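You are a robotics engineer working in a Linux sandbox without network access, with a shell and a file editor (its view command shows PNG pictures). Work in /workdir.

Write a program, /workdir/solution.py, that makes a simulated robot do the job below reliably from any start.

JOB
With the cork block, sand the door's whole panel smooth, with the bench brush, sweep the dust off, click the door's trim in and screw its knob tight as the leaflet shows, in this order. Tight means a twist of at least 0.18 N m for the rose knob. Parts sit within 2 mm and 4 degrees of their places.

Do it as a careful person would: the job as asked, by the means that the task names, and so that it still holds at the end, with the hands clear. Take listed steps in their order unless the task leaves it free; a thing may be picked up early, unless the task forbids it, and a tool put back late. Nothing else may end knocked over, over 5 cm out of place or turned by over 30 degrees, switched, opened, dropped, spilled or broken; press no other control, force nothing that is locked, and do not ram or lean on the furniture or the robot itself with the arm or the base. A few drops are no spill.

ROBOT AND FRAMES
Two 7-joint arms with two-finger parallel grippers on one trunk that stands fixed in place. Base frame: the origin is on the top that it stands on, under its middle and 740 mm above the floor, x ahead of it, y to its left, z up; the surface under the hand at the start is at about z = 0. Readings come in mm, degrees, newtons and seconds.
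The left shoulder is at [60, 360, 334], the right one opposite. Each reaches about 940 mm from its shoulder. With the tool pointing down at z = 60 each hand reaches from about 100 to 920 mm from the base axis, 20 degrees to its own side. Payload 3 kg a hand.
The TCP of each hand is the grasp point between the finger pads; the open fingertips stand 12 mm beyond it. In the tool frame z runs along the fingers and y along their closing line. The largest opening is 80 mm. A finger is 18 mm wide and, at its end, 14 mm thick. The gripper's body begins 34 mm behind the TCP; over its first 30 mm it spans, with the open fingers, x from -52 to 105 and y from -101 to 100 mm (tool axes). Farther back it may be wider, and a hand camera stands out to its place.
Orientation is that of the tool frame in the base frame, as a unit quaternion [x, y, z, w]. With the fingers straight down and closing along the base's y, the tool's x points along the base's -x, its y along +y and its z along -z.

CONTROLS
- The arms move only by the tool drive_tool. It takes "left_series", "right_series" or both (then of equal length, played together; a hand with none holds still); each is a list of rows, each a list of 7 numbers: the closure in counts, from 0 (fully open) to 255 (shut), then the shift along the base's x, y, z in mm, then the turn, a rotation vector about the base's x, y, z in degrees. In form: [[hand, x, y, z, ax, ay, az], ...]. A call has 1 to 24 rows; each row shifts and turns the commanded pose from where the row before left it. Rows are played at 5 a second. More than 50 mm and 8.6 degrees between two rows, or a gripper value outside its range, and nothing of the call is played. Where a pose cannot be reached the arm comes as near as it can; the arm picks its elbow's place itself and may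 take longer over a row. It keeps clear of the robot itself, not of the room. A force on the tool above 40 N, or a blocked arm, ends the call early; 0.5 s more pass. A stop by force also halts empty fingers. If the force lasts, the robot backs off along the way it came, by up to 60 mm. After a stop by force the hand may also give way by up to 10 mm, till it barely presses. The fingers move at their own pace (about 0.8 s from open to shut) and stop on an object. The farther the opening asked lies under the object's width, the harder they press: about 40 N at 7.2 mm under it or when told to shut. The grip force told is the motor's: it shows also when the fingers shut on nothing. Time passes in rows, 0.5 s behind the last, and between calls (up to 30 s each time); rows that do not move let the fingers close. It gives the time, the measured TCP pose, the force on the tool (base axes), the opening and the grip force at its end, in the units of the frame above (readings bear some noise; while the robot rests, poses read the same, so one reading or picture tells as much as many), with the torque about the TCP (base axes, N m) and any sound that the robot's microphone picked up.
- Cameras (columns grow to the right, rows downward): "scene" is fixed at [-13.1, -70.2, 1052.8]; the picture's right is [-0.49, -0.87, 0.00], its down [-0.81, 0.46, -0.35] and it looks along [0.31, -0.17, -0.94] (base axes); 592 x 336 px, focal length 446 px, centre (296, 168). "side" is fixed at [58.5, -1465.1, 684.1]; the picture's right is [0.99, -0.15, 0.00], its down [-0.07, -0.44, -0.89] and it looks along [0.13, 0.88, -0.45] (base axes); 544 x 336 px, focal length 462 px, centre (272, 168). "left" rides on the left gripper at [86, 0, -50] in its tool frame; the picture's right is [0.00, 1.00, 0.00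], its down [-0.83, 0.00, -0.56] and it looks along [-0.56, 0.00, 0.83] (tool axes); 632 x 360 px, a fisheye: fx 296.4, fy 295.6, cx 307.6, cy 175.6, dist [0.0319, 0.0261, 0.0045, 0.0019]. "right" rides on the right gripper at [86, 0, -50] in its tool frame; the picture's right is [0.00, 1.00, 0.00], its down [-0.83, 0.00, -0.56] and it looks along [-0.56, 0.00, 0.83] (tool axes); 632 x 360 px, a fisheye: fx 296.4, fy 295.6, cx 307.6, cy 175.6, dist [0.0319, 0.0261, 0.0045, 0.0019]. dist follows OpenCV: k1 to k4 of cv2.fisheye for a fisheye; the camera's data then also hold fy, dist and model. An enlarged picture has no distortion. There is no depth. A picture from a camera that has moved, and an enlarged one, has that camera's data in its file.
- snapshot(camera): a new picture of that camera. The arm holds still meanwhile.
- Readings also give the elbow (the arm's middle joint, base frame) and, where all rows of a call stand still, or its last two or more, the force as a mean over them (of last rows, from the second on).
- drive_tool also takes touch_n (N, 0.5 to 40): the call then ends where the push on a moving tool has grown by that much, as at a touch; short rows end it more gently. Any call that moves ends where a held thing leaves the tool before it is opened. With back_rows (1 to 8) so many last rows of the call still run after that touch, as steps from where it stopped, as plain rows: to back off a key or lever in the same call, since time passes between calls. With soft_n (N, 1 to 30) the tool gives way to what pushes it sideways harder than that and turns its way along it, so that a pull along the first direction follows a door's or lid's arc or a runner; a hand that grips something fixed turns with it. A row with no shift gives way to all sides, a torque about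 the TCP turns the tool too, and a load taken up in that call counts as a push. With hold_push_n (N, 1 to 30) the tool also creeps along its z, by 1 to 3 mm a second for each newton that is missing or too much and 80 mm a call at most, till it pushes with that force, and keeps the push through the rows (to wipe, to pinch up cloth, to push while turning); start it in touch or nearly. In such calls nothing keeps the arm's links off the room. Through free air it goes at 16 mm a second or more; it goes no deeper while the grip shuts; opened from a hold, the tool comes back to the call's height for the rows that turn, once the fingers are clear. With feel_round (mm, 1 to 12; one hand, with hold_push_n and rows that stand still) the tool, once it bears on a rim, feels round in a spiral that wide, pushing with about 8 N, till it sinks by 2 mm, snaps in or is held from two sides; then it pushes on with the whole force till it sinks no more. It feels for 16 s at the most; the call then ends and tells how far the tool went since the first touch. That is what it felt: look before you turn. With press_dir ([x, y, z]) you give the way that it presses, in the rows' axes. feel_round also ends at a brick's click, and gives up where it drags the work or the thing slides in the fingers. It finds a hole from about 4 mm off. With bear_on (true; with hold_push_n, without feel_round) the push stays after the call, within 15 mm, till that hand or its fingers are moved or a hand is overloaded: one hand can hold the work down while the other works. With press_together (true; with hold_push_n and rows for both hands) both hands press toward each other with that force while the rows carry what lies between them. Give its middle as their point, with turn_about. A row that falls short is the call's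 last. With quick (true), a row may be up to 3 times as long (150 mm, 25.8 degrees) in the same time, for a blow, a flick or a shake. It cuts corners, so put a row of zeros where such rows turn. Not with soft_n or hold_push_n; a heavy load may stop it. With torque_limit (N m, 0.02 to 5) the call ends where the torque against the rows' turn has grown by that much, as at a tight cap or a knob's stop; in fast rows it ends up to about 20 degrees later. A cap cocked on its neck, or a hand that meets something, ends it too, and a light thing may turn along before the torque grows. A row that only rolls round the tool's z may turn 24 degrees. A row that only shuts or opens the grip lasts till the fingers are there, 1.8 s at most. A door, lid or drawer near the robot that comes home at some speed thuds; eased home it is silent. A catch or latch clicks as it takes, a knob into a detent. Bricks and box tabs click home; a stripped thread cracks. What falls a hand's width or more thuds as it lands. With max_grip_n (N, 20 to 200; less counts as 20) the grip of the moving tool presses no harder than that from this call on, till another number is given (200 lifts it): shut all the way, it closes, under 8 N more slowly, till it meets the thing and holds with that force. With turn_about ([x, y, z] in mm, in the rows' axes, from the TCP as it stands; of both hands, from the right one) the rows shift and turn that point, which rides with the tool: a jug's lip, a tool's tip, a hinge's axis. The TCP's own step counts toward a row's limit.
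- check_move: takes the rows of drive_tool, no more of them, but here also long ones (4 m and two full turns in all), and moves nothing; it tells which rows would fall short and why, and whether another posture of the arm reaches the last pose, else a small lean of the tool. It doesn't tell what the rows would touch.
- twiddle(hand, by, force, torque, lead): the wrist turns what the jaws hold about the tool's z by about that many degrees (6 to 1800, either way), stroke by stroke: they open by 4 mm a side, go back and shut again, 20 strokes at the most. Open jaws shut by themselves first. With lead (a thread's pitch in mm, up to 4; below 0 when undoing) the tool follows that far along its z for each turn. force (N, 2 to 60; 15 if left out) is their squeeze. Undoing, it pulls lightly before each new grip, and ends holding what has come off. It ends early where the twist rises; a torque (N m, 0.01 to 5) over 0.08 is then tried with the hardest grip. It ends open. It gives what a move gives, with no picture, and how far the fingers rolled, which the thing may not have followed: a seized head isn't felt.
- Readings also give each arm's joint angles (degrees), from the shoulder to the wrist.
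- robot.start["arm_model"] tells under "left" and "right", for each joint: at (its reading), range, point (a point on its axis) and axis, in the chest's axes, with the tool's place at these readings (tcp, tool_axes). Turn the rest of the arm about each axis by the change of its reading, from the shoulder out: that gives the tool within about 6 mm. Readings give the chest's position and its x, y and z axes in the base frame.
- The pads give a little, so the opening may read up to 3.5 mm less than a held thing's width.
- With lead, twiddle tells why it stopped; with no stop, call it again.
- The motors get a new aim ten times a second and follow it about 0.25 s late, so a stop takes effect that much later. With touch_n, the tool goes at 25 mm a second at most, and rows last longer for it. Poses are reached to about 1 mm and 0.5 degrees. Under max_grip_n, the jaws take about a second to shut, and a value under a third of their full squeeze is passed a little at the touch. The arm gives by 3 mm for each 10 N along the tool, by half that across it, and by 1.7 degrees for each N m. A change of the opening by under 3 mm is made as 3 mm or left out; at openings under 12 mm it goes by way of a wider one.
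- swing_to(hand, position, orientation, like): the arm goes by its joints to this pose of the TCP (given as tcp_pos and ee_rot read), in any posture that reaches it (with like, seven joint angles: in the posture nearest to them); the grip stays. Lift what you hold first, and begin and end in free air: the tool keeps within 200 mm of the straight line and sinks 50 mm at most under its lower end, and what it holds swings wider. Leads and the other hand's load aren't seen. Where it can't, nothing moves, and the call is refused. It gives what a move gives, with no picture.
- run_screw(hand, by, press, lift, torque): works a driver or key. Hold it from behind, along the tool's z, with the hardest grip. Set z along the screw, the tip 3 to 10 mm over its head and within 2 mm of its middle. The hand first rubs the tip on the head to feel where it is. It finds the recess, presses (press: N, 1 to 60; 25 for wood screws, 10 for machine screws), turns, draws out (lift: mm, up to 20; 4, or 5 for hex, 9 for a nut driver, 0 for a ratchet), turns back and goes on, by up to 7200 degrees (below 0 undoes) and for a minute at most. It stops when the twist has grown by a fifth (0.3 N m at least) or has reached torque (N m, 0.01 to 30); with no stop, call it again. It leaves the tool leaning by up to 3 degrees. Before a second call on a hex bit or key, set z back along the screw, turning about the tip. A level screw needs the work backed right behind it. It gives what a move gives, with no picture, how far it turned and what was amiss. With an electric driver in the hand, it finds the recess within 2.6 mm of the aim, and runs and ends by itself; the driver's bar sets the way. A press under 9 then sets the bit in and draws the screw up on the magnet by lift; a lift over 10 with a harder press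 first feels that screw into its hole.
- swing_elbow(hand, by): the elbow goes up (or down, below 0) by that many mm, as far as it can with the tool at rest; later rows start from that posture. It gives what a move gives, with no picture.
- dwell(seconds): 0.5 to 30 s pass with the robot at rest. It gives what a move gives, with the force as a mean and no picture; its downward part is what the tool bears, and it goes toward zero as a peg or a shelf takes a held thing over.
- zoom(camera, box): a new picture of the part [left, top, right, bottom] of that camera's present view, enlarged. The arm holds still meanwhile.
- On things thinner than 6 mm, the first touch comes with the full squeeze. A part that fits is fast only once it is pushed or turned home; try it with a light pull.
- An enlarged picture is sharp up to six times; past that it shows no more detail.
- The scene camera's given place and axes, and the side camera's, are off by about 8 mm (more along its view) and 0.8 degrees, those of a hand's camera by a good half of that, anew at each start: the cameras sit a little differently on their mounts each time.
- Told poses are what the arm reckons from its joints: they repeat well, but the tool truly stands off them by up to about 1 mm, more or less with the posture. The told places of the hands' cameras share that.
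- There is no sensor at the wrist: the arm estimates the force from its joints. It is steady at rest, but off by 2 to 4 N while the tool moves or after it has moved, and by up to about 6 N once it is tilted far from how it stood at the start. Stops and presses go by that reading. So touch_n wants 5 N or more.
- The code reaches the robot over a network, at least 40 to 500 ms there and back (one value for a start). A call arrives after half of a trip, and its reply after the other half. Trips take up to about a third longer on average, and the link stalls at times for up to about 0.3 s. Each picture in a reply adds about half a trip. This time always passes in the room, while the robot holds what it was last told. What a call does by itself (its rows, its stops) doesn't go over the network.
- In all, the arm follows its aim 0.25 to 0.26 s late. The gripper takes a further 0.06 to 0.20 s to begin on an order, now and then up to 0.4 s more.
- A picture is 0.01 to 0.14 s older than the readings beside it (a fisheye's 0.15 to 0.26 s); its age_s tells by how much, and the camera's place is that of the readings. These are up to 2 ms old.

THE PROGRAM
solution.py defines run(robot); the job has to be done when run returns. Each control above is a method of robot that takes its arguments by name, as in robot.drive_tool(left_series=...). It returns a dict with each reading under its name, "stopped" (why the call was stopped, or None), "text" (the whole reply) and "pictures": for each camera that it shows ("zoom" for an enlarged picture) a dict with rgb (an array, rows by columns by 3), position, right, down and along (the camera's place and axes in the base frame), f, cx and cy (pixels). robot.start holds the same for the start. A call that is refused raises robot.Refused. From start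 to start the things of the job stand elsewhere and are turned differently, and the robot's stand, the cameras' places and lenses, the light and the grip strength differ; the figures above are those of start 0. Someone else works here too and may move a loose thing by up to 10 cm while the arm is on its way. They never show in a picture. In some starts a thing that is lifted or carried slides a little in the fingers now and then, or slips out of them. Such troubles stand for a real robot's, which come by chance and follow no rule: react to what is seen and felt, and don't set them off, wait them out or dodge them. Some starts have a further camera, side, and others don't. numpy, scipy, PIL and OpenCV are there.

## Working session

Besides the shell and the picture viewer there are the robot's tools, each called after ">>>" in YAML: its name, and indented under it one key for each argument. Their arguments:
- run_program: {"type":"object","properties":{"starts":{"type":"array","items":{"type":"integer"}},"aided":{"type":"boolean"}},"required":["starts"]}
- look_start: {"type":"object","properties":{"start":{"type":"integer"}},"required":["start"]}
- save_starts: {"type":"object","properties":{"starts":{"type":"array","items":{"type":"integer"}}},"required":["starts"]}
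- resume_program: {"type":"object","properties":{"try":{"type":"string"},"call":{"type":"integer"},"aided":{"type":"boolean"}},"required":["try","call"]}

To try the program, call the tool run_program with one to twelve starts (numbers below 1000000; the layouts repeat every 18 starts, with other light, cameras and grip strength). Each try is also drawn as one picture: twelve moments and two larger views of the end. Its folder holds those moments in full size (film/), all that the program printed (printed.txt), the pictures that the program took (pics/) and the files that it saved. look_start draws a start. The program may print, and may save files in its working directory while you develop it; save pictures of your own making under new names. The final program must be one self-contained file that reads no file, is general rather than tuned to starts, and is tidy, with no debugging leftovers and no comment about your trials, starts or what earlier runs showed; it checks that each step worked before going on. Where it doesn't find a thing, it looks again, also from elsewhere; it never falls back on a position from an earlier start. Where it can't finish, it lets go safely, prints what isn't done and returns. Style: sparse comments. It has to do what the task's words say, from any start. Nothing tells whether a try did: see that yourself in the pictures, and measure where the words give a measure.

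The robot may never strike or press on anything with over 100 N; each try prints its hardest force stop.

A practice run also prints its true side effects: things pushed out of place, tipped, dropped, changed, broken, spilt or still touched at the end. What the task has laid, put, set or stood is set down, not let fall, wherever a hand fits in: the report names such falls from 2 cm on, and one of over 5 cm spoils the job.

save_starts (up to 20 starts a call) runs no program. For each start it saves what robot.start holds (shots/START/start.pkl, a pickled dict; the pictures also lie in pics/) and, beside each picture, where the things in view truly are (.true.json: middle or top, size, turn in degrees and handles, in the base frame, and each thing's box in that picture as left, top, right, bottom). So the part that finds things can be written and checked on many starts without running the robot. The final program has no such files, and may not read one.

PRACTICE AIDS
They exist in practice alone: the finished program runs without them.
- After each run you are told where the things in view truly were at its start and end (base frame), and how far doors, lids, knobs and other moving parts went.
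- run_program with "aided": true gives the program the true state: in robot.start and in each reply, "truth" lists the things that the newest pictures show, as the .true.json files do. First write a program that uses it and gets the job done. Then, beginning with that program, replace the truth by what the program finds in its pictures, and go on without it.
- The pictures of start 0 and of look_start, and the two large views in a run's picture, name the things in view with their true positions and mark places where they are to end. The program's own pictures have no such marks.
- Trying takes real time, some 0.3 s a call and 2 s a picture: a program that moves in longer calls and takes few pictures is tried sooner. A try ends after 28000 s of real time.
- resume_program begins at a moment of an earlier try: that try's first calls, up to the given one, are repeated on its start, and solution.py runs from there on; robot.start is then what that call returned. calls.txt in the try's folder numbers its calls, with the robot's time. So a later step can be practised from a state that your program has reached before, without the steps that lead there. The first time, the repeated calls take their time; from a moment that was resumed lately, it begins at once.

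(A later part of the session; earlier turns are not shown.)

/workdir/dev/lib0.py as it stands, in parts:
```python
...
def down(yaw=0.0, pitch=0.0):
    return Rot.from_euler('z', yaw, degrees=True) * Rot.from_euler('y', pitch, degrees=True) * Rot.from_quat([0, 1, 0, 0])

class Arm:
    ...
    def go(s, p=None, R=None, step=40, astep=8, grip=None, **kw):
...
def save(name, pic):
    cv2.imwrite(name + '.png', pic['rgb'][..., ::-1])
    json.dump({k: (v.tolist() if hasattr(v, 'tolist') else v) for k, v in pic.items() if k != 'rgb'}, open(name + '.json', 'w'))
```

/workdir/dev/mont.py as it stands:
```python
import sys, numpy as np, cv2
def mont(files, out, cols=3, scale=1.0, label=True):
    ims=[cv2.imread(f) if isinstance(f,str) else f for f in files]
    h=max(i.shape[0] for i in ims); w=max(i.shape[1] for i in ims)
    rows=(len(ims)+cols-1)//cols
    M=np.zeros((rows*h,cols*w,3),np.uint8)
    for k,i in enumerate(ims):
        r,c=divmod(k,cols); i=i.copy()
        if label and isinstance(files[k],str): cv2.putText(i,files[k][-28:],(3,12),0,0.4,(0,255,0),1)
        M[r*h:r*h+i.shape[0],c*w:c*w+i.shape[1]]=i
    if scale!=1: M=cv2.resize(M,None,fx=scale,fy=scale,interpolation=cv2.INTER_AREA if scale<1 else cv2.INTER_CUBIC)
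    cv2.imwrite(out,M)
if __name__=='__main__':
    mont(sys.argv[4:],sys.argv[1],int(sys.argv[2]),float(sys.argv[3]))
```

>>> run_program:
  starts: [0]
  aided: true

```text
start 0: the program ran to its end; ended at 61 s after 62 calls; force stops 0; side effects: none; picture: runs/004_start0/film.png
truly, at the start (base frame, mm): cork block middle [285.0, -575.0, 20.0], turned 10.0 degrees; rough door paint middle [335.0, -284.0, 31.0], turned -90.0 degrees; bench brush middle [218.0, -677.0, 25.0], turned -18.0 degrees; door dust middle [335.0, -284.0, 31.0], turned -90.0 degrees; leaf backplate middle [346.0, -671.0, 6.0], turned -82.0 degrees; corner rose middle [345.0, 103.0, 10.0], turned -61.0 degrees; corner rose middle [358.0, 31.0, 10.0], turned -85.0 degrees; corner rose middle [562.0, 47.0, 10.0], turned -117.0 degrees; corner rose middle [448.0, 72.0, 10.0], turned -59.0 degrees; long beading strip middle [421.0, -60.0, 8.0], turned -3.0 degrees; long beading strip middle [334.0, -18.0, 8.0], turned 4.0 degrees; short beading strip middle [261.0, 24.0, 8.0], turned -86.0 degrees; short beading strip middle [233.0, 80.0, 8.0], turned -64.0 degrees; rose knob middle [409.0, -561.0, 33.0], turned -90.0 degrees; door leaflet middle [585.0, -343.0, 133.0], turned -92.0 degrees; knob holder middle [409.0, -561.0, 13.0], turned -90.0 degrees
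truly, at the end (base frame, mm): cork block middle [285.0, -575.0, 20.0], turned 10.0 degrees; rough door paint middle [335.0, -284.0, 31.0], turned -90.0 degrees; bench brush middle [218.0, -677.0, 25.0], turned -18.0 degrees; door dust middle [335.0, -284.0, 31.0], turned -90.0 degrees; leaf backplate middle [346.0, -671.0, 6.0], turned -82.0 degrees; corner rose middle [345.0, 103.0, 10.0], turned -61.0 degrees; corner rose middle [358.0, 31.0, 10.0], turned -85.0 degrees; corner rose middle [562.0, 47.0, 10.0], turned -117.0 degrees; corner rose middle [448.0, 72.0, 10.0], turned -59.0 degrees; long beading strip middle [421.0, -60.0, 8.0], turned -3.0 degrees; long beading strip middle [334.0, -18.0, 8.0], turned 4.0 degrees; short beading strip middle [261.0, 24.0, 8.0], turned -86.0 degrees; short beading strip middle [233.0, 80.0, 8.0], turned -64.0 degrees; rose knob middle [409.0, -561.0, 33.0], turned -90.0 degrees; knob holder middle [409.0, -561.0, 13.0], turned -90.0 degrees; door leaflet middle [585.0, -343.0, 133.0], turned -92.0 degrees
es']
go [540.  90. 120.] err [-0.3  0.6  0.7] 0.3 [-82.0, -67.8, 108.4, 97.3, 68.9, 70.3, 8.3] E [95.1, -50.1, 429.0] F [0.8, -2.8, 2.6] 41.7
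   chk every row is in reach ['stopped', 'every row is in reach', 'truth', 'pictures']
go [180.  90. 120.] err [-1.  -1.2 -0.9] 0.2 [-27.6, -34.8, 107.7, 140.3, 54.5, 41.9, 37.6] E [-82.1, -197.1, 578.9] F [2.1, -1.7, 0.7] 44.7
   chk every row is in reach ['stopped', 'every row is in reach', 'truth', 'pictures']
go [ 350. -200.  140.] err [-0.1 -0.2  0.3] 0.4 [-50.6, -11.6, 76.8, 152.0, 25.3, 57.4, 4.5] E [92.9, -274.0, 646.9] F [1.5, -2.3, -1.4] 47.3
   chk every row is in reach ['stopped', 'every row is in reach', 'truth', 'pictures']
go [ 350. -480.  140.] err [0.1 0.3 0.1] 0.3 [-73.5, -8.9, 56.2, 155.3, -0.5, 53.7, -18.7] E [125.0, -337.0, 652.8] F [-0.8, -1.3, -0.7] 49.4
   chk every row is in reach ['stopped', 'every row is in reach', 'truth', 'pictures']
go [ 173. -580.  130.] err [-0.1  0.   0.1] 0.2 [-90.4, -16.5, 45.4, 167.8, -15.7, 50.7, -31.9] E [119.0, -326.0, 652.9] F [2.7, -0.9, 0.5] 51.3
   chk every row is in reach ['stopped', 'every row is in reach', 'truth', 'pictures']
go [ 173. -580.   70.] err [ 0.1  0.1 -0.2] 0.6 [-93.2, -3.9, 34.8, 172.5, -33.7, 26.7, -22.4] E [104.0, -409.0, 654.0] F [-0.6, -2.8, 2.2] 52.9
   chk every row is in reach ['stopped', 'every row is in reach', 'truth', 'pictures']
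go [ 173. -580.  130.] err [0.3 0.6 0.5] 0.7 [-83.1, -15.5, 37.2, 168.0, -18.6, 50.9, -29.8] E [107.1, -333.0, 656.1] F [2.3, -3.7, -1.1] 54.0
   chk every row is in reach ['stopped', 'every row is in reach', 'truth', 'pictures']
go [ 300. -620.  130.] err [ 0.3 -1.  -0.6] 0.7 [-79.8, -1.8, 37.2, 153.7, -17.7, 44.7, -28.0] E [118.9, -406.1, 652.0] F [1.0, -3.7, 1.9] 55.5
   chk every row is in reach ['stopped', 'every row is in reach', 'truth', 'pictures']
go [ 520. -650.  100.] err [ 0.1 -0.3  0.1] 0.3 [-69.6, 26.7, 35.8, 127.3, -28.1, 33.8, -13.0] E [176.0, -532.0, 586.2] F [0.0, -0.7, 3.0] 57.4
   chk every row is in reach ['stopped', 'every row is in reach', 'truth', 'pictures']
go [ 335. -450.  150.] err [-0.7  0.3  0.4] 0.8 [-59.9, -20.4, 48.9, 162.9, 12.5, 50.7, -24.8] E [83.9, -278.0, 649.1] F [1.7, -3.4, 0.2] 59.5
go [ 335. -450.  150.] err [ 0.1  0.1 -0.4] 0.5 [-60.3, -19.3, 48.7, 162.2, 12.1, 51.4, -25.1] E [87.8, -282.8, 649.9] F [2.2, -2.2, 1.5] 60.3
go [ 335. -450.  150.] err [ 0.3  0.1 -0.2] 0.4 [-60.5, -19.3, 49.0, 162.1, 11.7, 51.5, -24.5] E [87.8, -282.8, 649.9] F [1.8, -2.3, 2.2] 61.1
```

```bash
cd /workdir; d=$(ls -d runs/* | tail -1); cat $d/printed.txt | cut -c1-420
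```

```text
start [ 380. -480.  220.] err [-0.8  0.1  0.1] 0.3 [-17.4, -15.2, -0.5, 150.8, -6.6, 63.5, -13.8] E [57.0, -360.1, 661.0] F [1.9, -0.3, 1.3] 4.2
[ 62.5 -61.9 -74.7 145.4 -52.4  92.9  27. ]
clock: 7.2
left_tcp_pos: [419.3, 379.6, 379.9]
left_ee_rot: [-0.002, 1.0, -0.001, 0.0]
left_contact_force: [-0.8, 0.3, 0.6]
left_torque: [0.02, 0.0, 0.06]
left_grip_width: 79.9
left_grasp_force: 0.0
left_joint angles: [13.9, -37.0, -14.5, 145.3, -9.1, 71.0, 5.4]
left_elbow: [-58.0, 410.0, 635.0]
right_tcp_pos: [380.0, -480.1, 220.1]
right_ee_rot: [0.001, 0.985, -0.001, -0.172]
right_contact_force: [1.9, -3.5, 3.6]
right_torque: [0.38, 0.0, -0.28]
right_grip_width: 79.9
right_grasp_force: 0.0
right_joint angles: [60.6, -57.1, -74.0, 146.1, -50.0, 89.2, 24.8]
right_elbow: [4.9, -619.0, 525.2]
chest position: [-0.0, 0.1, 333.9]
chest axes: [[1.0, 0.0001, 0.0], [-0.0001, 1.0, 0.0], [0.0, 0.0, 1.0]]
swing [ 380. -480.  220.] err [ 0.  -0.1  0.1] 0.2 [60.6, -57.1, -74.0, 146.1, -50.0, 89.2, 24.8] E [4.9, -619.0, 525.2] F [1.9, -3.5, 3.6] 7.2
   chk every row is in reach ['stopped', 'every row is in reach', 'truth', 'pictures']
go [ 335. -450.  150.] err [ 0.1 -0.1 -0.6] 0.3 [58.4, -57.4, -81.3, 157.2, -57.5, 80.7, 29.7] E [-7.1, -624.0, 514.9] F [0.7, -2.8, 1.4] 8.5
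   chk every row is in reach ['stopped', 'every row is in reach', 'truth', 'pictures']
go [ 335. -450.  110.] err [-0.1  0.2  0.5] 0.5 [33.1, -22.9, -67.4, 172.0, -52.1, 27.2, 16.1] E [22.9, -475.0, 636.9] F [-0.1, -1.2, 0.6] 10.6
   chk every row is in reach ['stopped', 'every row is in reach', 'truth', 'pictures']
go [ 335. -450.   70.] err [ 0.1 -0.9  2.7] 0.5 [57.0, -3.9, -84.8, 173.6, -29.6, 7.4, 1.4] E [120.9, -416.0, 650.1] F [2.1, 0.8, 1.6] 11.8
   chk every row is in reach ['stopped', 'every row is in reach', 'truth', 'pictures']
go [ 335. -450.  110.] err [ 0.2 -0.1 -0.1] 0.4 [31.9, -21.7, -65.8, 172.3, -51.0, 25.9, 16.0] E [26.8, -468.9, 640.0] F [0.0, -0.5, -1.4] 12.9
   chk every row is in reach ['stopped', 'every row is in reach', 'truth', 'pictures']
go [ 335. -370.  100.] err [-0.5  0.8  0.4] 0.2 [61.6, -12.8, -68.7, 164.5, -20.1, 42.6, 13.1] E [108.0, -432.1, 648.9] F [1.3, -4.6, 3.6] 14.1
   chk every row is in reach ['stopped', 'every row is in reach', 'truth', 'pictures']
go [ 335. -370.   60.] err [ 0.3 -0.5 -0.3] 0.4 [68.3, 10.9, -64.0, 163.5, 19.9, 33.8, -16.2] E [164.0, -299.0, 637.0] F [1.2, -1.2, 1.9] 15.3
   chk every row is in reach ['stopped', 'every row is in reach', 'truth', 'pictures']
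go [ 335. -200.   60.] err [-1.1  0.7  0.3] 0.3 [79.4, 12.3, -47.2, 156.8, 33.1, 37.1, 1.2] E [141.9, -251.0, 630.9] F [2.3, -2.2, 2.2] 17.2
   chk every row is in reach ['stopped', 'every row is in reach', 'truth', 'pictures']
go [ 335. -370.   60.] err [ 0.3 -0.6  0.2] 0.5 [67.4, 10.3, -63.6, 163.6, 19.0, 33.6, -15.5] E [164.2, -302.9, 638.0] F [1.7, -2.2, 0.8] 18.9
   chk every row is in reach ['stopped', 'every row is in reach', 'truth', 'pictures']
go [ 335. -200.   60.] err [ 0.   0.6 -0.2] 0.5 [80.1, 13.0, -48.0, 156.3, 33.6, 37.7, 1.0] E [141.9, -247.0, 628.9] F [0.2, -3.5, 0.2] 20.9
   chk every row is in reach ['stopped', 'every row is in reach', 'truth', 'pictures']
go [ 335. -370.   60.] err [ 0.  -0.4  0. ] 0.4 [68.3, 10.3, -64.2, 163.9, 19.3, 32.9, -15.6] E [163.0, -302.2, 639.1] F [0.4, -2.4, 1.9] 22.8
   chk every row is in reach ['stopped', 'every row is in reach', 'truth', 'pictures']
go [ 263. -394.   90.] err [-0.1  0.  -0.1] 0.5 [48.9, -21.0, -67.8, 172.3, -35.1, 47.6, 17.8] E [62.0, -473.8, 640.2] F [2.7, -2.0, -0.5] 24.4
   chk every row is in reach ['stopped', 'every row is in reach', 'truth', 'pictures']
go [ 263. -394.   47.] err [ 0.4  0.1 -0.1] 0.6 [65.7, 8.1, -67.0, 171.7, 12.5, 31.5, -14.7] E [160.9, -322.0, 642.0] F [0.4, -2.6, 2.1] 25.7
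   chk every row is in reach ['stopped', 'every row is in reach', 'truth', 'pictures']
go [ 263. -394.  120.] err [ 0.6 -0.4 -0.6] 0.2 [47.2, -26.6, -63.6, 169.0, -31.8, 60.6, 17.6] E [40.0, -490.1, 632.9] F [0.9, -3.2, -1.3] 27.2
   chk every row is in reach ['stopped', 'every row is in reach', 'truth', 'pictures']
go [ 263. -284.  120.] err [-1.6  0.1 -0.6] 0.4 [-17.3, -89.6, 99.3, 173.8, 74.3, 83.9, -99.9] E [-216.9, -188.1, 322.9] F [2.6, -1.7, 1.4] 32.5
   chk every row is in reach ['stopped', 'every row is in reach', 'truth', 'pictures']
go [ 263. -284.   47.] err [-0.3  0.2 -0.1] 0.2 [-24.0, -82.6, 115.6, 170.0, 88.9, 73.4, -98.3] E [-199.9, -162.9, 339.1] F [1.3, -2.8, -0.2] 33.6
   chk every row is in reach ['stopped', 'every row is in reach', 'truth', 'pictures']
go [ 300. -284.  120.] err [ 0.2 -0.4  0.9] 0.2 [-30.4, -83.9, 97.2, 168.9, 71.7, 75.3, -104.4] E [-171.0, -130.0, 357.1] F [0.9, -2.1, -0.3] 34.9
   chk every row is in reach ['stopped', 'every row is in reach', 'truth', 'pictures']
go [350.   0. 120.] err [ 1.1  1.1 -0.6] 0.1 [-62.5, -56.0, 102.2, 126.2, 67.1, 86.9, 0.9] E [6.0, -81.9, 496.0] F [-1.6, -4.0, 0.7] 38.8
   chk every row is in reach ['stopped', 'every row is in reach', 'truth', 'pictures']
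go [350.   0.  40.] err [ 0.2 -1.4 -0.4] 0.2 [-69.7, -58.4, 114.3, 124.9, 72.5, 79.1, -2.0] E [31.0, -64.8, 470.9] F [1.1, -0.9, 1.2] 39.8
   chk every row is in reach ['stopped', 'every row is in reach', 'truth', 'pictures']
go [540.  90. 120.] err [-0.3  0.6  0.7] 0.3 [-82.0, -67.8, 108.4, 97.3, 68.9, 70.3, 8.3] E [95.1, -50.1, 429.0] F [0.8, -2.8, 2.6] 41.7
   chk every row is in reach ['stopped', 'every row is in reach', 'truth', 'pictures']
go [180.  90. 120.] err [-1.  -1.2 -0.9] 0.2 [-27.6, -34.8, 107.7, 140.3, 54.5, 41.9, 37.6] E [-82.1, -197.1, 578.9] F [2.1, -1.7, 0.7] 44.7
   chk every row is in reach ['stopped', 'every row is in reach', 'truth', 'pictures']
go [ 350. -200.  140.] err [-0.1 -0.2  0.3] 0.4 [-50.6, -11.6, 76.8, 152.0, 25.3, 57.4, 4.5] E [92.9, -274.0, 646.9] F [1.5, -2.3, -1.4] 47.3
   chk every row is in reach ['stopped', 'every row is in reach', 'truth', 'pictures']
go [ 350. -480.  140.] err [0.1 0.3 0.1] 0.3 [-73.5, -8.9, 56.2, 155.3, -0.5, 53.7, -18.7] E [125.0, -337.0, 652.8] F [-0.8, -1.3, -0.7] 49.4
   chk every row is in reach ['stopped', 'every row is in reach', 'truth', 'pictures']
go [ 173. -580.  130.] err [-0.1  0.   0.1] 0.2 [-90.4, -16.5, 45.4, 167.8, -15.7, 50.7, -31.9] E [119.0, -326.0, 652.9] F [2.7, -0.9, 0.5] 51.3
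   chk every row is in reach ['stopped', 'every row is in reach', 'truth', 'pictures']
go [ 173. -580.   70.] err [ 0.1  0.1 -0.2] 0.6 [-93.2, -3.9, 34.8, 172.5, -33.7, 26.7, -22.4] E [104.0, -409.0, 654.0] F [-0.6, -2.8, 2.2] 52.9
   chk every row is in reach ['stopped', 'every row is in reach', 'truth', 'pictures']
go [ 173. -580.  130.] err [0.3 0.6 0.5] 0.7 [-83.1, -15.5, 37.2, 168.0, -18.6, 50.9, -29.8] E [107.1, -333.0, 656.1] F [2.3, -3.7, -1.1] 54.0
   chk every row is in reach ['stopped', 'every row is in reach', 'truth', 'pictures']
go [ 300. -620.  130.] err [ 0.3 -1.  -0.6] 0.7 [-79.8, -1.8, 37.2, 153.7, -17.7, 44.7, -28.0] E [118.9, -406.1, 652.0] F [1.0, -3.7, 1.9] 55.5
   chk every row is in reach ['stopped', 'every row is in reach', 'truth', 'pictures']
go [ 520. -650.  100.] err [ 0.1 -0.3  0.1] 0.3 [-69.6, 26.7, 35.8, 127.3, -28.1, 33.8, -13.0] E [176.0, -532.0, 586.2] F [0.0, -0.7, 3.0] 57.4
   chk every row is in reach ['stopped', 'every row is in reach', 'truth', 'pictures']
go [ 335. -450.  150.] err [-0.7  0.3  0.4] 0.8 [-59.9, -20.4, 48.9, 162.9, 12.5, 50.7, -24.8] E [83.9, -278.0, 649.1] F [1.7, -3.4, 0.2] 59.5
go [ 335. -450.  150.] err [ 0.1  0.1 -0.4] 0.5 [-60.3, -19.3, 48.7, 162.2, 12.1, 51.4, -25.1] E [87.8, -282.8, 649.9] F [2.2, -2.2, 1.5] 60.3
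go [ 335. -450.  150.] err [ 0.3  0.1 -0.2] 0.4 [-60.5, -19.3, 49.0, 162.1, 11.7, 51.5, -24.5] E [87.8, -282.8, 649.9] F [1.8, -2.3, 2.2] 61.1
```

```bash
cd /workdir; cat >> dev/lib0.py <<'E'
np.set_printoptions(precision=1, suppress=True, linewidth=170)
def thing(o, name):
    return [t for t in o['truth'] if t['name'] == name]
def fine(a, p, R=None, n=3):
    R = a.R if R is None else R
    for i in range(n):
        o = a.go(p, R)
        if np.linalg.norm(a.p - p) < 0.4: break
    return o
def rep(a, t):
    o = a.o; s = a.side
    extra = [l for l in o['text'].split('\n') if not l.startswith(('left_', 'right_', 'clock', 'chest'))]
    print(t, a.p, 'F', o[s + '_contact_force'], 'T', o[s + '_torque'], 'w', o[s + '_grip_width'], o[s + '_grasp_force'], 'q', np.round(o[s + '_joint angles']), o['clock'], extra)
def shot(a, name, c=(307, 176), half=150):
    o = a.r.zoom(camera=a.side, box=[c[0] - half, c[1] - half, c[0] + half, c[1] + half]); save(name, o['pictures']['zoom']); return o
def grip(a, g, n=1, **kw):
    a.grip = g
    return a.rows([[g, 0, 0, 0, 0, 0, 0]] * n, **kw)
E
cat dev/lib0.py > solution.py; cat >> solution.py <<'E'
def run(robot):
    a = Arm(robot, 'right'); l = Arm(robot, 'left')
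    o = l.go([420, 380, 380])
    c = thing(robot.start, 'cork block')[0]; p = np.array(c['centre']); R = down(c['yaw'], 15)
    a.go([380, -520, 200], down(0, 20))
    a.go([p[0], p[1], 100], R); shot(a, 'pre', (307, 230), 125)
    fine(a, np.array([p[0], p[1], 27]), R); rep(a, 'down')
    grip(a, 255, 1); rep(a, 'grip')
    a.go([p[0], p[1], 100]); rep(a, 'lift'); shot(a, 'held', (307, 230), 125)
    a.go([335, -284, 100], down(0, 15)); rep(a, 'over')
    a.go([335, -284, 64]); rep(a, 'near')
    o = a.go([335, -284, 50], step=2, touch_n=6); rep(a, 'touch')
    z = a.p[2]
    def look(n):
        p, R = a.p.copy(), a.R
        a.go([p[0], p[1], 110]); a.go([400, -284, 230], down(0, 25)); o = shot(a, n, (307, 130), 125); print([t for t in o['truth'] if 'door' in t['name'] and 'leaf' not in t['name']])
        a.go([335, -284, 110], R); a.go([335, -284, z + 1])
    look('s0')
    for i in range(4):
        g = a.grip
        rows = [[g, 0, 0, 0, 0, 0, 0]] * 3 + [[g, 0, 25, 0, 0, 0, 0]] * 3 + [[g, 0, -25, 0, 0, 0, 0]] * 6 + [[g, 0, 25, 0, 0, 0, 0]] * 6 + [[g, 0, -25, 0, 0, 0, 0]] * 3
        a.rows(rows, hold_push_n=12, press_dir=[0, 0, -1]); rep(a, 'sand')
        look(f's{i+1}')
E
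```

```text
(no output)
```

>>> run_program:
  starts: [0]
  aided: true

```text
start 0: the program ran to its end; ended at 62 s after 42 calls; force stops 0; side effects: none; picture: runs/005_start0/film.png
truly, at the start (base frame, mm): cork block middle [285.0, -575.0, 20.0], turned 10.0 degrees; rough door paint middle [335.0, -284.0, 31.0], turned -90.0 degrees; bench brush middle [218.0, -677.0, 25.0], turned -18.0 degrees; door dust middle [335.0, -284.0, 31.0], turned -90.0 degrees; leaf backplate middle [346.0, -671.0, 6.0], turned -82.0 degrees; corner rose middle [345.0, 103.0, 10.0], turned -61.0 degrees; corner rose middle [358.0, 31.0, 10.0], turned -85.0 degrees; corner rose middle [562.0, 47.0, 10.0], turned -117.0 degrees; corner rose middle [448.0, 72.0, 10.0], turned -59.0 degrees; long beading strip middle [421.0, -60.0, 8.0], turned -3.0 degrees; long beading strip middle [334.0, -18.0, 8.0], turned 4.0 degrees; short beading strip middle [261.0, 24.0, 8.0], turned -86.0 degrees; short beading strip middle [233.0, 80.0, 8.0], turned -64.0 degrees; rose knob middle [409.0, -561.0, 33.0], turned -90.0 degrees; door leaflet middle [585.0, -343.0, 133.0], turned -92.0 degrees; knob holder middle [409.0, -561.0, 13.0], turned -90.0 degrees
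truly, at the end (base frame, mm): cork block middle [335.0, -284.0, 51.0], turned 0.0 degrees; rough door paint middle [335.0, -284.0, 31.0], turned -90.0 degrees; bench brush middle [218.0, -677.0, 25.0], turned -18.0 degrees; door dust middle [335.0, -284.0, 31.0], turned -90.0 degrees; leaf backplate middle [346.0, -671.0, 6.0], turned -82.0 degrees; corner rose middle [345.0, 103.0, 10.0], turned -61.0 degrees; corner rose middle [358.0, 31.0, 10.0], turned -85.0 degrees; corner rose middle [562.0, 47.0, 10.0], turned -117.0 degrees; corner rose middle [448.0, 72.0, 10.0], turned -59.0 degrees; long beading strip middle [421.0, -60.0, 8.0], turned -3.0 degrees; long beading strip middle [334.0, -18.0, 8.0], turned 4.0 degrees; short beading strip middle [261.0, 24.0, 8.0], turned -86.0 degrees; short beading strip middle [233.0, 80.0, 8.0], turned -64.0 degrees; rose knob middle [409.0, -561.0, 33.0], turned -90.0 degrees; door leaflet middle [585.0, -343.0, 133.0], turned -92.0 degrees; knob holder middle [409.0, -561.0, 13.0], turned -90.0 degrees
.06, -0.18] w 52.3 39.8 q [  3.   4.  12. 166.   7.  25.   8.] 16.9 ["right joints allow a turn about the tool's z of: [110.0, -220.0]", "stopped in row 6 (right hand): the force on the tool changed by as much as was asked; the commanded pose now lies on the row's line, as far along as the tool got"]
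[{'name': 'rough door paint', 'centre': [335.0, -284.0, 31.0], 'size': [180.0, 105.0, 1.0], 'yaw': -90.0, 'tilt': 0, 'foot_top_z': [30.0, 31.0]}, {'name': 'door dust', 'centre': [335.0, -284.0, 31.0], 'size': [180.0, 105.0, 1.0], 'yaw': -90.0, 'tilt': 0, 'foot_top_z': [30.0, 31.0]}]
sand [ 336.9 -282.    57.4] F [-1.6, 3.8, 10.1] T [0.21, 0.13, -0.34] w 52.3 39.9 q [  4.   4.  11. 166.   7.  25.   8.] 28.2 ["right joints allow a turn about the tool's z of: [110.0, -220.0]"]
[{'name': 'rough door paint', 'centre': [335.0, -284.0, 31.0], 'size': [180.0, 105.0, 1.0], 'yaw': -90.0, 'tilt': 0, 'foot_top_z': [30.0, 31.0]}, {'name': 'door dust', 'centre': [335.0, -284.0, 31.0], 'size': [180.0, 105.0, 1.0], 'yaw': -90.0, 'tilt': 0, 'foot_top_z': [30.0, 31.0]}]
sand [ 337.2 -281.8   57.6] F [1.8, 4.1, 11.4] T [0.07, 0.14, -0.46] w 52.3 39.6 q [  4.   4.  11. 166.   7.  25.   8.] 37.9 ["right joints allow a turn about the tool's z of: [110.0, -220.0]"]
[{'name': 'rough door paint', 'centre': [335.0, -284.0, 31.0], 'size': [180.0, 105.0, 1.0], 'yaw': -90.0, 'tilt': 0, 'foot_top_z': [30.0, 31.0]}, {'name': 'door dust', 'centre': [335.0, -284.0, 31.0], 'size': [180.0, 105.0, 1.0], 'yaw': -90.0, 'tilt': 0, 'foot_top_z': [30.0, 31.0]}]
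sand [ 337.1 -282.5   57.6] F [1.5, 3.9, 11.7] T [0.13, 0.04, -0.19] w 52.3 40.2 q [  5.   4.  10. 166.   7.  25.   8.] 47.6 ["right joints allow a turn about the tool's z of: [110.0, -220.0]"]
[{'name': 'rough door paint', 'centre': [335.0, -284.0, 31.0], 'size': [180.0, 105.0, 1.0], 'yaw': -90.0, 'tilt': 0, 'foot_top_z': [30.0, 31.0]}, {'name': 'door dust', 'centre': [335.0, -284.0, 31.0], 'size': [180.0, 105.0, 1.0], 'yaw': -90.0, 'tilt': 0, 'foot_top_z': [30.0, 31.0]}]
sand [ 336.7 -282.3   57.7] F [1.1, 5.3, 14.9] T [0.02, -0.21, -0.11] w 52.3 40.3 q [  5.   4.  10. 166.   7.  25.   8.] 57.3 ["right joints allow a turn about the tool's z of: [110.0, -220.0]"]
[{'name': 'rough door paint', 'centre': [335.0, -284.0, 31.0], 'size': [180.0, 105.0, 1.0], 'yaw': -90.0, 'tilt': 0, 'foot_top_z': [30.0, 31.0]}, {'name': 'door dust', 'centre': [335.0, -284.0, 31.0], 'size': [180.0, 105.0, 1.0], 'yaw': -90.0, 'tilt': 0, 'foot_top_z': [30.0, 31.0]}]
```

```bash
cd /workdir; d=$(ls -d runs/* | tail -1); cat $d/printed.txt | cut -c1-420 | head -12;  python3 dev/mont.py dev/m1.png 4 0.7 $d/{pre,held,s?}.png
```

```text
down [ 284.8 -575.    27.9] F [0.7, -1.7, 1.2] T [0.21, -0.05, -0.23] w 79.9 0.0 q [-29.  13. -14. 162. -32.  17. -22.] 9.2 ["right joints allow a turn about the tool's z of: [210.0, -200.0]"]
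grip [ 284.7 -574.9   27.5] F [0.9, -1.6, 1.3] T [0.26, -0.15, -0.19] w 52.3 40.3 q [-29.  13. -15. 162. -32.  17. -22.] 10.9 ["right joints allow a turn about the tool's z of: [210.0, -200.0]"]
lift [ 284.7 -574.6   99.8] F [2.3, 0.3, -1.8] T [0.12, 0.16, -0.19] w 52.3 40.0 q [-29.  -4. -13. 165. -26.  31. -28.] 11.9 ["right joints allow a turn about the tool's z of: [150.0, -180.0]"]
over [ 335.  -284.5  100.2] F [1.7, -3.7, 3.3] T [0.46, -0.07, -0.18] w 52.3 39.7 q [  3.  -7.  12. 167.   9.  34.   6.] 14.3 ["right joints allow a turn about the tool's z of: [110.0, -220.0]"]
near [ 335.1 -284.1   64.1] F [0.1, -1.9, 2.0] T [0.26, -0.16, -0.24] w 52.3 40.3 q [  3.   2.  12. 166.   8.  26.   7.] 15.2 ["right joints allow a turn about the tool's z of: [110.0, -210.0]"]
STOP stopped in row 6 (right hand): the force on the tool changed by as much as was asked; the commanded pose now lies on the row's line, as far along as the tool got
touch [ 335.8 -284.3   57.9] F [2.6, -3.3, 4.7] T [0.52, 0.06, -0.18] w 52.3 39.8 q [  3.   4.  12. 166.   7.  25.   8.] 16.9 ["right joints allow a turn about the tool's z of: [110.0, -220.0]", "stopped in row 6 (right hand): the force on the tool changed by as much as was asked; the commanded pose now lies on the row's line, as far along as the tool got"]
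[{'name': 'rough door paint', 'centre': [335.0, -284.0, 31.0], 'size': [180.0, 105.0, 1.0], 'yaw': -90.0, 'tilt': 0, 'foot_top_z': [30.0, 31.0]}, {'name': 'door dust', 'centre': [335.0, -284.0, 31.0], 'size': [180.0, 105.0, 1.0], 'yaw': -90.0, 'tilt': 0, 'foot_top_z': [30.0, 31.0]}]
sand [ 336.9 -282.    57.4] F [-1.6, 3.8, 10.1] T [0.21, 0.13, -0.34] w 52.3 39.9 q [  4.   4.  11. 166.   7.  25.   8.] 28.2 ["right joints allow a turn about the tool's z of: [110.0, -220.0]"]
[{'name': 'rough door paint', 'centre': [335.0, -284.0, 31.0], 'size': [180.0, 105.0, 1.0], 'yaw': -90.0, 'tilt': 0, 'foot_top_z': [30.0, 31.0]}, {'name': 'door dust', 'centre': [335.0, -284.0, 31.0], 'size': [180.0, 105.0, 1.0], 'yaw': -90.0, 'tilt': 0, 'foot_top_z': [30.0, 31.0]}]
sand [ 337.2 -281.8   57.6] F [1.8, 4.1, 11.4] T [0.07, 0.14, -0.46] w 52.3 39.6 q [  4.   4.  11. 166.   7.  25.   8.] 37.9 ["right joints allow a turn about the tool's z of: [110.0, -220.0]"]
[{'name': 'rough door paint', 'centre': [335.0, -284.0, 31.0], 'size': [180.0, 105.0, 1.0], 'yaw': -90.0, 'tilt': 0, 'foot_top_z': [30.0, 31.0]}, {'name': 'door dust', 'centre': [335.0, -284.0, 31.0], 'size': [180.0, 105.0, 1.0], 'yaw': -90.0, 'tilt': 0, 'foot_top_z': [30.0, 31.0]}]
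```

View /workdir/dev/m1.png

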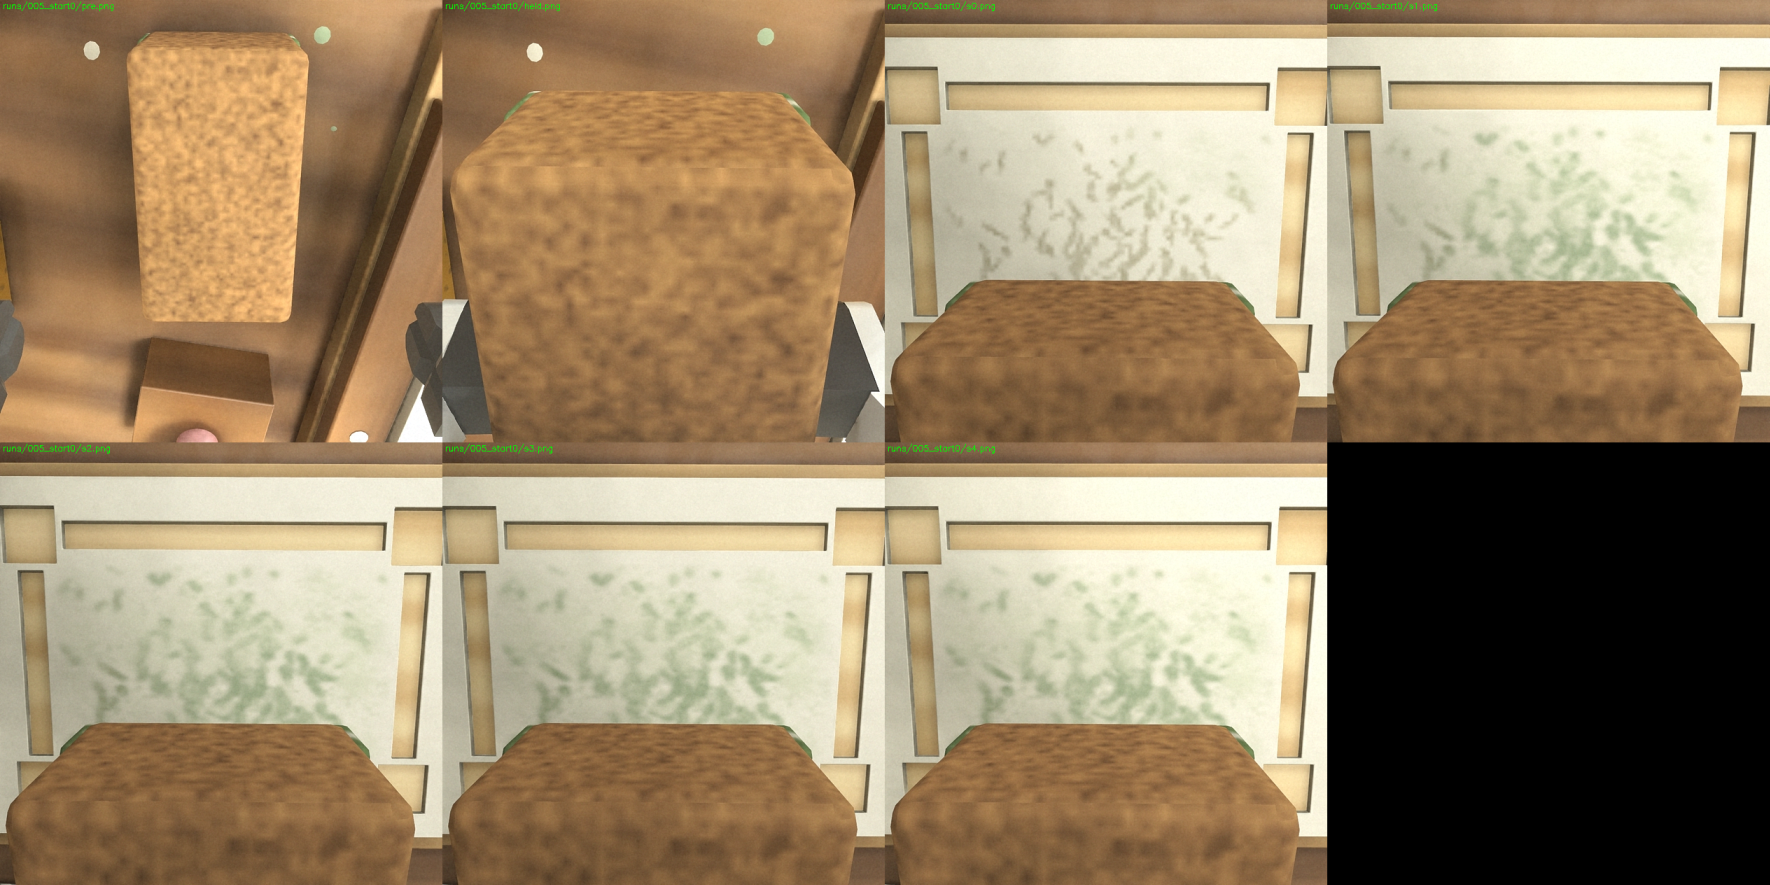

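```bash
cd /workdir; cat dev/lib0.py > solution.py; cat >> solution.py <<'E'
def run(robot):
    a = Arm(robot, 'right'); a.grip = 255
    def look(n, back=True):
        p, R = a.p.copy(), a.R
        a.go([p[0], p[1], 120]); a.go([380, -284, 260] if back else [345, -284, 200], down(0, 20 if back else 30)); o = shot(a, n, (307, 110 if back else 176), 125); print([t['name'] for t in o['truth'] if 'door' in t['name'] and 'leaf' not in t['name']])
        if back: a.go([335, -284, 120], R)
    g = 255
    a.rows([[g, 0, 0, 0, 0, 0, 0]] * 3 + [[g, 12, 0, 0, 0, 0, 0]], hold_push_n=12, press_dir=[0, 0, -1])
    for dx in (-24, 12):
        rows = [[g, 0, 28, 0, 0, 0, 0]] * 3 + [[g, 0, -28, 0, 0, 0, 0]] * 6 + [[g, 0, 28, 0, 0, 0, 0]] * 6 + [[g, 0, -28, 0, 0, 0, 0]] * 3
        for i in range(2):
            a.rows(rows, hold_push_n=12, press_dir=[0, 0, -1]); rep(a, 'sand')
        a.rows([[g, dx, 0, 0, 0, 0, 0]], hold_push_n=12, press_dir=[0, 0, -1])
    a.go([335, -284, 110]); a.go([285, -575, 110], down(10, 15)); a.go([285, -575, 33]); a.go([285, -575, 20], step=2, touch_n=6); rep(a, 'set')
    grip(a, 0); a.go([285, -575, 110]); a.go([335, -400, 130], down(0, 20))
    look('sanded', False)
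    p = np.array([218, -677, 25.]); R = down(-18, 15)
    a.go([300, -600, 150], down(0, 20)); a.go([p[0], p[1], 110], R)
    fine(a, np.array([p[0], p[1], 40]), R); rep(a, 'down')
    grip(a, 255, 1); rep(a, 'grip')
    a.go([p[0], p[1], 130]); rep(a, 'lift'); shot(a, 'held', (307, 200), 150)
    o = robot.zoom(camera='side', box=[240, 190, 340, 290]); save('side', o['pictures']['zoom'])
    a.go([335, -284, 120], down(0, 15)); rep(a, 'over')
    a.go([335, -284, 78]); rep(a, 'near')
    for i in range(7):
        a.rows([[g, 0, 0, -2, 0, 0, 0]]); rep(a, 'dz')
        if a.o['right_contact_force'][2] > 14: break
    o = robot.zoom(camera='side', box=[250, 120, 350, 220]); save('side2', o['pictures']['zoom'])
    a.go([335, -284, 90]); a.go([335, -374, 76]); 
    a.go([335, -374, 55], step=2, touch_n=5); rep(a, 'touch'); z = a.p[2]
    a.rows([[g, 0, 0, 0, 0, 0, 0]] * 2 + [[g, 0, 20, 0, 0, 0, 0]] * 5, hold_push_n=6, press_dir=[0, 0, -1]); rep(a, 'half')
    look('b0')
    for i in range(3):
        a.go([335, -390, z + 10]); a.go([335, -390, z + 1])
        a.rows([[g, 0, 0, 0, 0, 0, 0]] * 2 + [[g, 0, 20, 0, 0, 0, 0]] * 11, hold_push_n=6, press_dir=[0, 0, -1]); rep(a, 'full')
        look(f'b{i+1}')
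E
```

```text
(no output)
```

>>> resume_program:
  try: "005_start0"
  call: 42
  aided: true

```text
start 0: the program crashed; ended at 124 s after 42 calls; force stops 1, the hardest at 40 N; side effects: none; picture: runs/006_start0/film.png
truly, at the start (base frame, mm): cork block middle [285.0, -575.0, 20.0], turned 10.0 degrees; rough door paint middle [335.0, -284.0, 31.0], turned -90.0 degrees; bench brush middle [218.0, -677.0, 25.0], turned -18.0 degrees; door dust middle [335.0, -284.0, 31.0], turned -90.0 degrees; leaf backplate middle [346.0, -671.0, 6.0], turned -82.0 degrees; corner rose middle [345.0, 103.0, 10.0], turned -61.0 degrees; corner rose middle [358.0, 31.0, 10.0], turned -85.0 degrees; corner rose middle [562.0, 47.0, 10.0], turned -117.0 degrees; corner rose middle [448.0, 72.0, 10.0], turned -59.0 degrees; long beading strip middle [421.0, -60.0, 8.0], turned -3.0 degrees; long beading strip middle [334.0, -18.0, 8.0], turned 4.0 degrees; short beading strip middle [261.0, 24.0, 8.0], turned -86.0 degrees; short beading strip middle [233.0, 80.0, 8.0], turned -64.0 degrees; rose knob middle [409.0, -561.0, 33.0], turned -90.0 degrees; door leaflet middle [585.0, -343.0, 133.0], turned -92.0 degrees; knob holder middle [409.0, -561.0, 13.0], turned -90.0 degrees
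truly, at the end (base frame, mm): cork block middle [286.0, -575.0, 20.0], turned 10.0 degrees; rough door paint middle [335.0, -284.0, 31.0], turned -90.0 degrees; bench brush middle [380.0, -284.0, 245.0], turned 0.0 degrees; door dust middle [335.0, -284.0, 31.0], turned -90.0 degrees; leaf backplate middle [346.0, -671.0, 6.0], turned -82.0 degrees; corner rose middle [345.0, 103.0, 10.0], turned -61.0 degrees; corner rose middle [358.0, 31.0, 10.0], turned -85.0 degrees; corner rose middle [562.0, 47.0, 10.0], turned -117.0 degrees; corner rose middle [448.0, 72.0, 10.0], turned -59.0 degrees; long beading strip middle [421.0, -60.0, 8.0], turned -3.0 degrees; long beading strip middle [334.0, -18.0, 8.0], turned 4.0 degrees; short beading strip middle [261.0, 24.0, 8.0], turned -86.0 degrees; short beading strip middle [233.0, 80.0, 8.0], turned -64.0 degrees; rose knob middle [409.0, -561.0, 33.0], turned -90.0 degrees; door leaflet middle [585.0, -343.0, 133.0], turned -92.0 degrees; roller leaflet middle [614.0, 400.0, 133.0], turned -90.0 degrees
", 'stops so far: 1, the hardest at 40 N']
dz [ 336.3 -284.7   69.7] F [-1.2, -4.0, 9.4] T [0.38, -0.17, -0.29] w 35.5 39.8 q [ 35.   1. -20. 166.   9.  28.   6.] 114.5 ["right joints allow a turn about the tool's z of: [110.0, -210.0]", 'stops so far: 1, the hardest at 40 N']
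dz [ 336.4 -284.7   69.7] F [-3.5, -4.0, 16.6] T [0.33, -0.14, -0.28] w 35.5 39.7 q [ 35.   1. -20. 166.   9.  28.   6.] 115.3 ["right joints allow a turn about the tool's z of: [110.0, -210.0]", 'stops so far: 1, the hardest at 40 N']
STOP stopped in row 5 (right hand): the force on the tool changed by as much as was asked; the commanded pose now lies on the row's line, as far along as the tool got
touch [ 335.2 -373.3   69.7] F [1.5, -0.3, 2.8] T [0.04, -0.18, -0.16] w 35.5 40.1 q [ 25.  -0. -28. 168.  -2.  27.  -1.] 119.2 ["right joints allow a turn about the tool's z of: [120.0, -200.0]", 'stops so far: 1, the hardest at 40 N', "stopped in row 5 (right hand): the force on the tool changed by as much as was asked; the commanded pose now lies on the row's line, as far along as the tool got"]
half [ 335.6 -274.4   69.9] F [1.2, -3.9, 3.6] T [0.25, 0.05, -0.13] w 35.5 40.2 q [ 34.   1. -17. 166.  10.  28.   7.] 121.2 ["right joints allow a turn about the tool's z of: [110.0, -210.0]", 'stops so far: 1, the hardest at 40 N']
Traceback (most recent call last):
  File "solution.py", line 82, in run
    look('b0')
    ~~~~^^^^^^
  File "solution.py", line 55, in look
    a.go([p[0], p[1], 120]); a.go([380, -284, 260] if back else [345, -284, 200], down(0, 20 if back else 30)); o = shot(a, n, (307, 110 if back else 176), 125); print([t['name'] for t in o['truth'] if 'door' in t['name'] and 'leaf' not in t['name']])
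                                                                                                                    ~~~~^^^^^^^^^^^^^^^^^^^^^^^^^^^^^^^^^^^^^^^^
  File "solution.py", line 47, in shot
    o = a.r.zoom(camera=a.side, box=[c[0] - half, c[1] - half, c[0] + half, c[1] + half]); save(name, o['pictures']['zoom']); return o
Refused: -15 is not a number from 0 to 360
```

```bash
cd /workdir; d=$(ls -d runs/* | tail -1); cat $d/printed.txt | cut -c1-150 | head -30;  python3 dev/mont.py dev/m1.png 4 0.7 $d/{sanded,held,side,side2,b?}.png
```

```text
sand [ 349.  -282.2   57.6] F [1.9, 5.1, 13.0] T [0.14, -0.22, 0.03] w 52.3 40.1 q [  5.   5.   9. 164.   6.  25.   8.] 67.8 ["right joints allow a tu
sand [ 348.8 -282.2   57.5] F [0.9, 2.8, 8.3] T [-0.01, -0.21, -0.03] w 52.3 39.7 q [  5.   5.   9. 164.   6.  25.   9.] 72.0 ["right joints allow a t
sand [ 325.1 -282.4   57.2] F [2.1, 5.0, 12.6] T [0.08, -0.2, -0.05] w 52.3 40.2 q [  6.   3.  10. 168.   8.  23.   8.] 77.0 ["right joints allow a tu
STOP stopped in row 17 (right hand): the force on the tool passed its limit at 40 N (the readings are from after the stop); the commanded pose is now 
sand [ 324.  -210.6   57.4] F [0.4, -3.9, -0.7] T [0.49, 0.05, -0.17] w 52.3 39.8 q [ 12.   6.  16. 164.  12.  24.  17.] 80.8 ["right joints allow a t
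STOP stopped in row 5 (right hand): the force on the tool changed by as much as was asked; the commanded pose now lies on the row's line, as far along
set [ 285.4 -575.4   27.6] F [0.9, -2.7, 2.5] T [0.29, -0.1, -0.34] w 52.3 40.0 q [-25.  14. -17. 162. -29.  16. -24.] 88.3 ["right joints allow a tur
['rough door paint', 'door dust']
down [ 218.5 -676.6   39.8] F [1.5, -3.8, -0.1] T [0.32, -0.06, -0.2] w 79.9 0.0 q [-34.  15. -25. 155.  -9.  22. -32.] 103.0 ["right joints allow a t
grip [ 218.5 -676.7   39.9] F [1.5, -3.8, -0.1] T [0.33, -0.07, -0.21] w 35.5 39.7 q [-34.  15. -25. 155.  -9.  22. -32.] 104.9 ["right joints allow a
lift [ 217.6 -677.5  130.2] F [1.2, -4.0, 0.6] T [0.38, -0.01, -0.3] w 35.5 40.3 q [-32.  -4. -29. 156. -19.  40. -26.] 106.1 ["right joints allow a t
over [ 334.7 -282.9  120.3] F [0.3, -5.3, 0.2] T [0.47, -0.14, -0.25] w 35.5 39.8 q [ 33. -12. -20. 167.  -1.  39.  14.] 109.5 ["right joints allow a 
near [ 335.9 -284.6   77.4] F [0.4, -2.7, 1.3] T [0.3, -0.24, -0.21] w 35.5 39.9 q [ 35.  -1. -20. 166.   7.  29.   8.] 110.5 ["right joints allow a t
dz [ 336.  -284.7   75.5] F [-0.5, -2.6, 2.4] T [0.35, -0.31, -0.26] w 35.5 39.9 q [ 35.  -0. -20. 166.   7.  29.   8.] 111.3 ["right joints allow a t
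dz [ 335.8 -284.6   73.8] F [1.0, -3.8, 1.5] T [0.43, -0.32, -0.17] w 35.5 40.2 q [ 35.   0. -20. 166.   8.  28.   7.] 112.2 ["right joints allow a tu
dz [ 336.  -284.6   72. ] F [1.4, -3.5, 1.8] T [0.39, -0.22, -0.18] w 35.5 39.8 q [ 35.   0. -20. 166.   8.  28.   7.] 112.9 ["right joints allow a tu
dz [ 336.3 -284.7   69.8] F [1.1, -3.3, 1.6] T [0.38, -0.19, -0.31] w 35.5 40.0 q [ 35.   1. -20. 166.   9.  28.   6.] 113.7 ["right joints allow a tu
dz [ 336.3 -284.7   69.7] F [-1.2, -4.0, 9.4] T [0.38, -0.17, -0.29] w 35.5 39.8 q [ 35.   1. -20. 166.   9.  28.   6.] 114.5 ["right joints allow a t
dz [ 336.4 -284.7   69.7] F [-3.5, -4.0, 16.6] T [0.33, -0.14, -0.28] w 35.5 39.7 q [ 35.   1. -20. 166.   9.  28.   6.] 115.3 ["right joints allow a 
STOP stopped in row 5 (right hand): the force on the tool changed by as much as was asked; the commanded pose now lies on the row's line, as far along
touch [ 335.2 -373.3   69.7] F [1.5, -0.3, 2.8] T [0.04, -0.18, -0.16] w 35.5 40.1 q [ 25.  -0. -28. 168.  -2.  27.  -1.] 119.2 ["right joints allow a
half [ 335.6 -274.4   69.9] F [1.2, -3.9, 3.6] T [0.25, 0.05, -0.13] w 35.5 40.2 q [ 34.   1. -17. 166.  10.  28.   7.] 121.2 ["right joints allow a t
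Traceback (most recent call last):
  File "solution.py", line 82, in run
    look('b0')
Traceback (most recent call last):
  File "/workdir/dev/mont.py", line 14, in <module>
    mont(sys.argv[4:],sys.argv[1],int(sys.argv[2]),float(sys.argv[3]))
    ~~~~^^^^^^^^^^^^^^^^^^^^^^^^^^^^^^^^^^^^^^^^^^^^^^^^^^^^^^^^^^^^^^
  File "/workdir/dev/mont.py", line 4, in mont
    h=max(i.shape[0] for i in ims); w=max(i.shape[1] for i in ims)
  File "/workdir/dev/mont.py", line 4, in <genexpr>
    h=max(i.shape[0] for i in ims); w=max(i.shape[1] for i in ims)
          ^^^^^^^
AttributeError: 'NoneType' object has no attribute 'shape'
```

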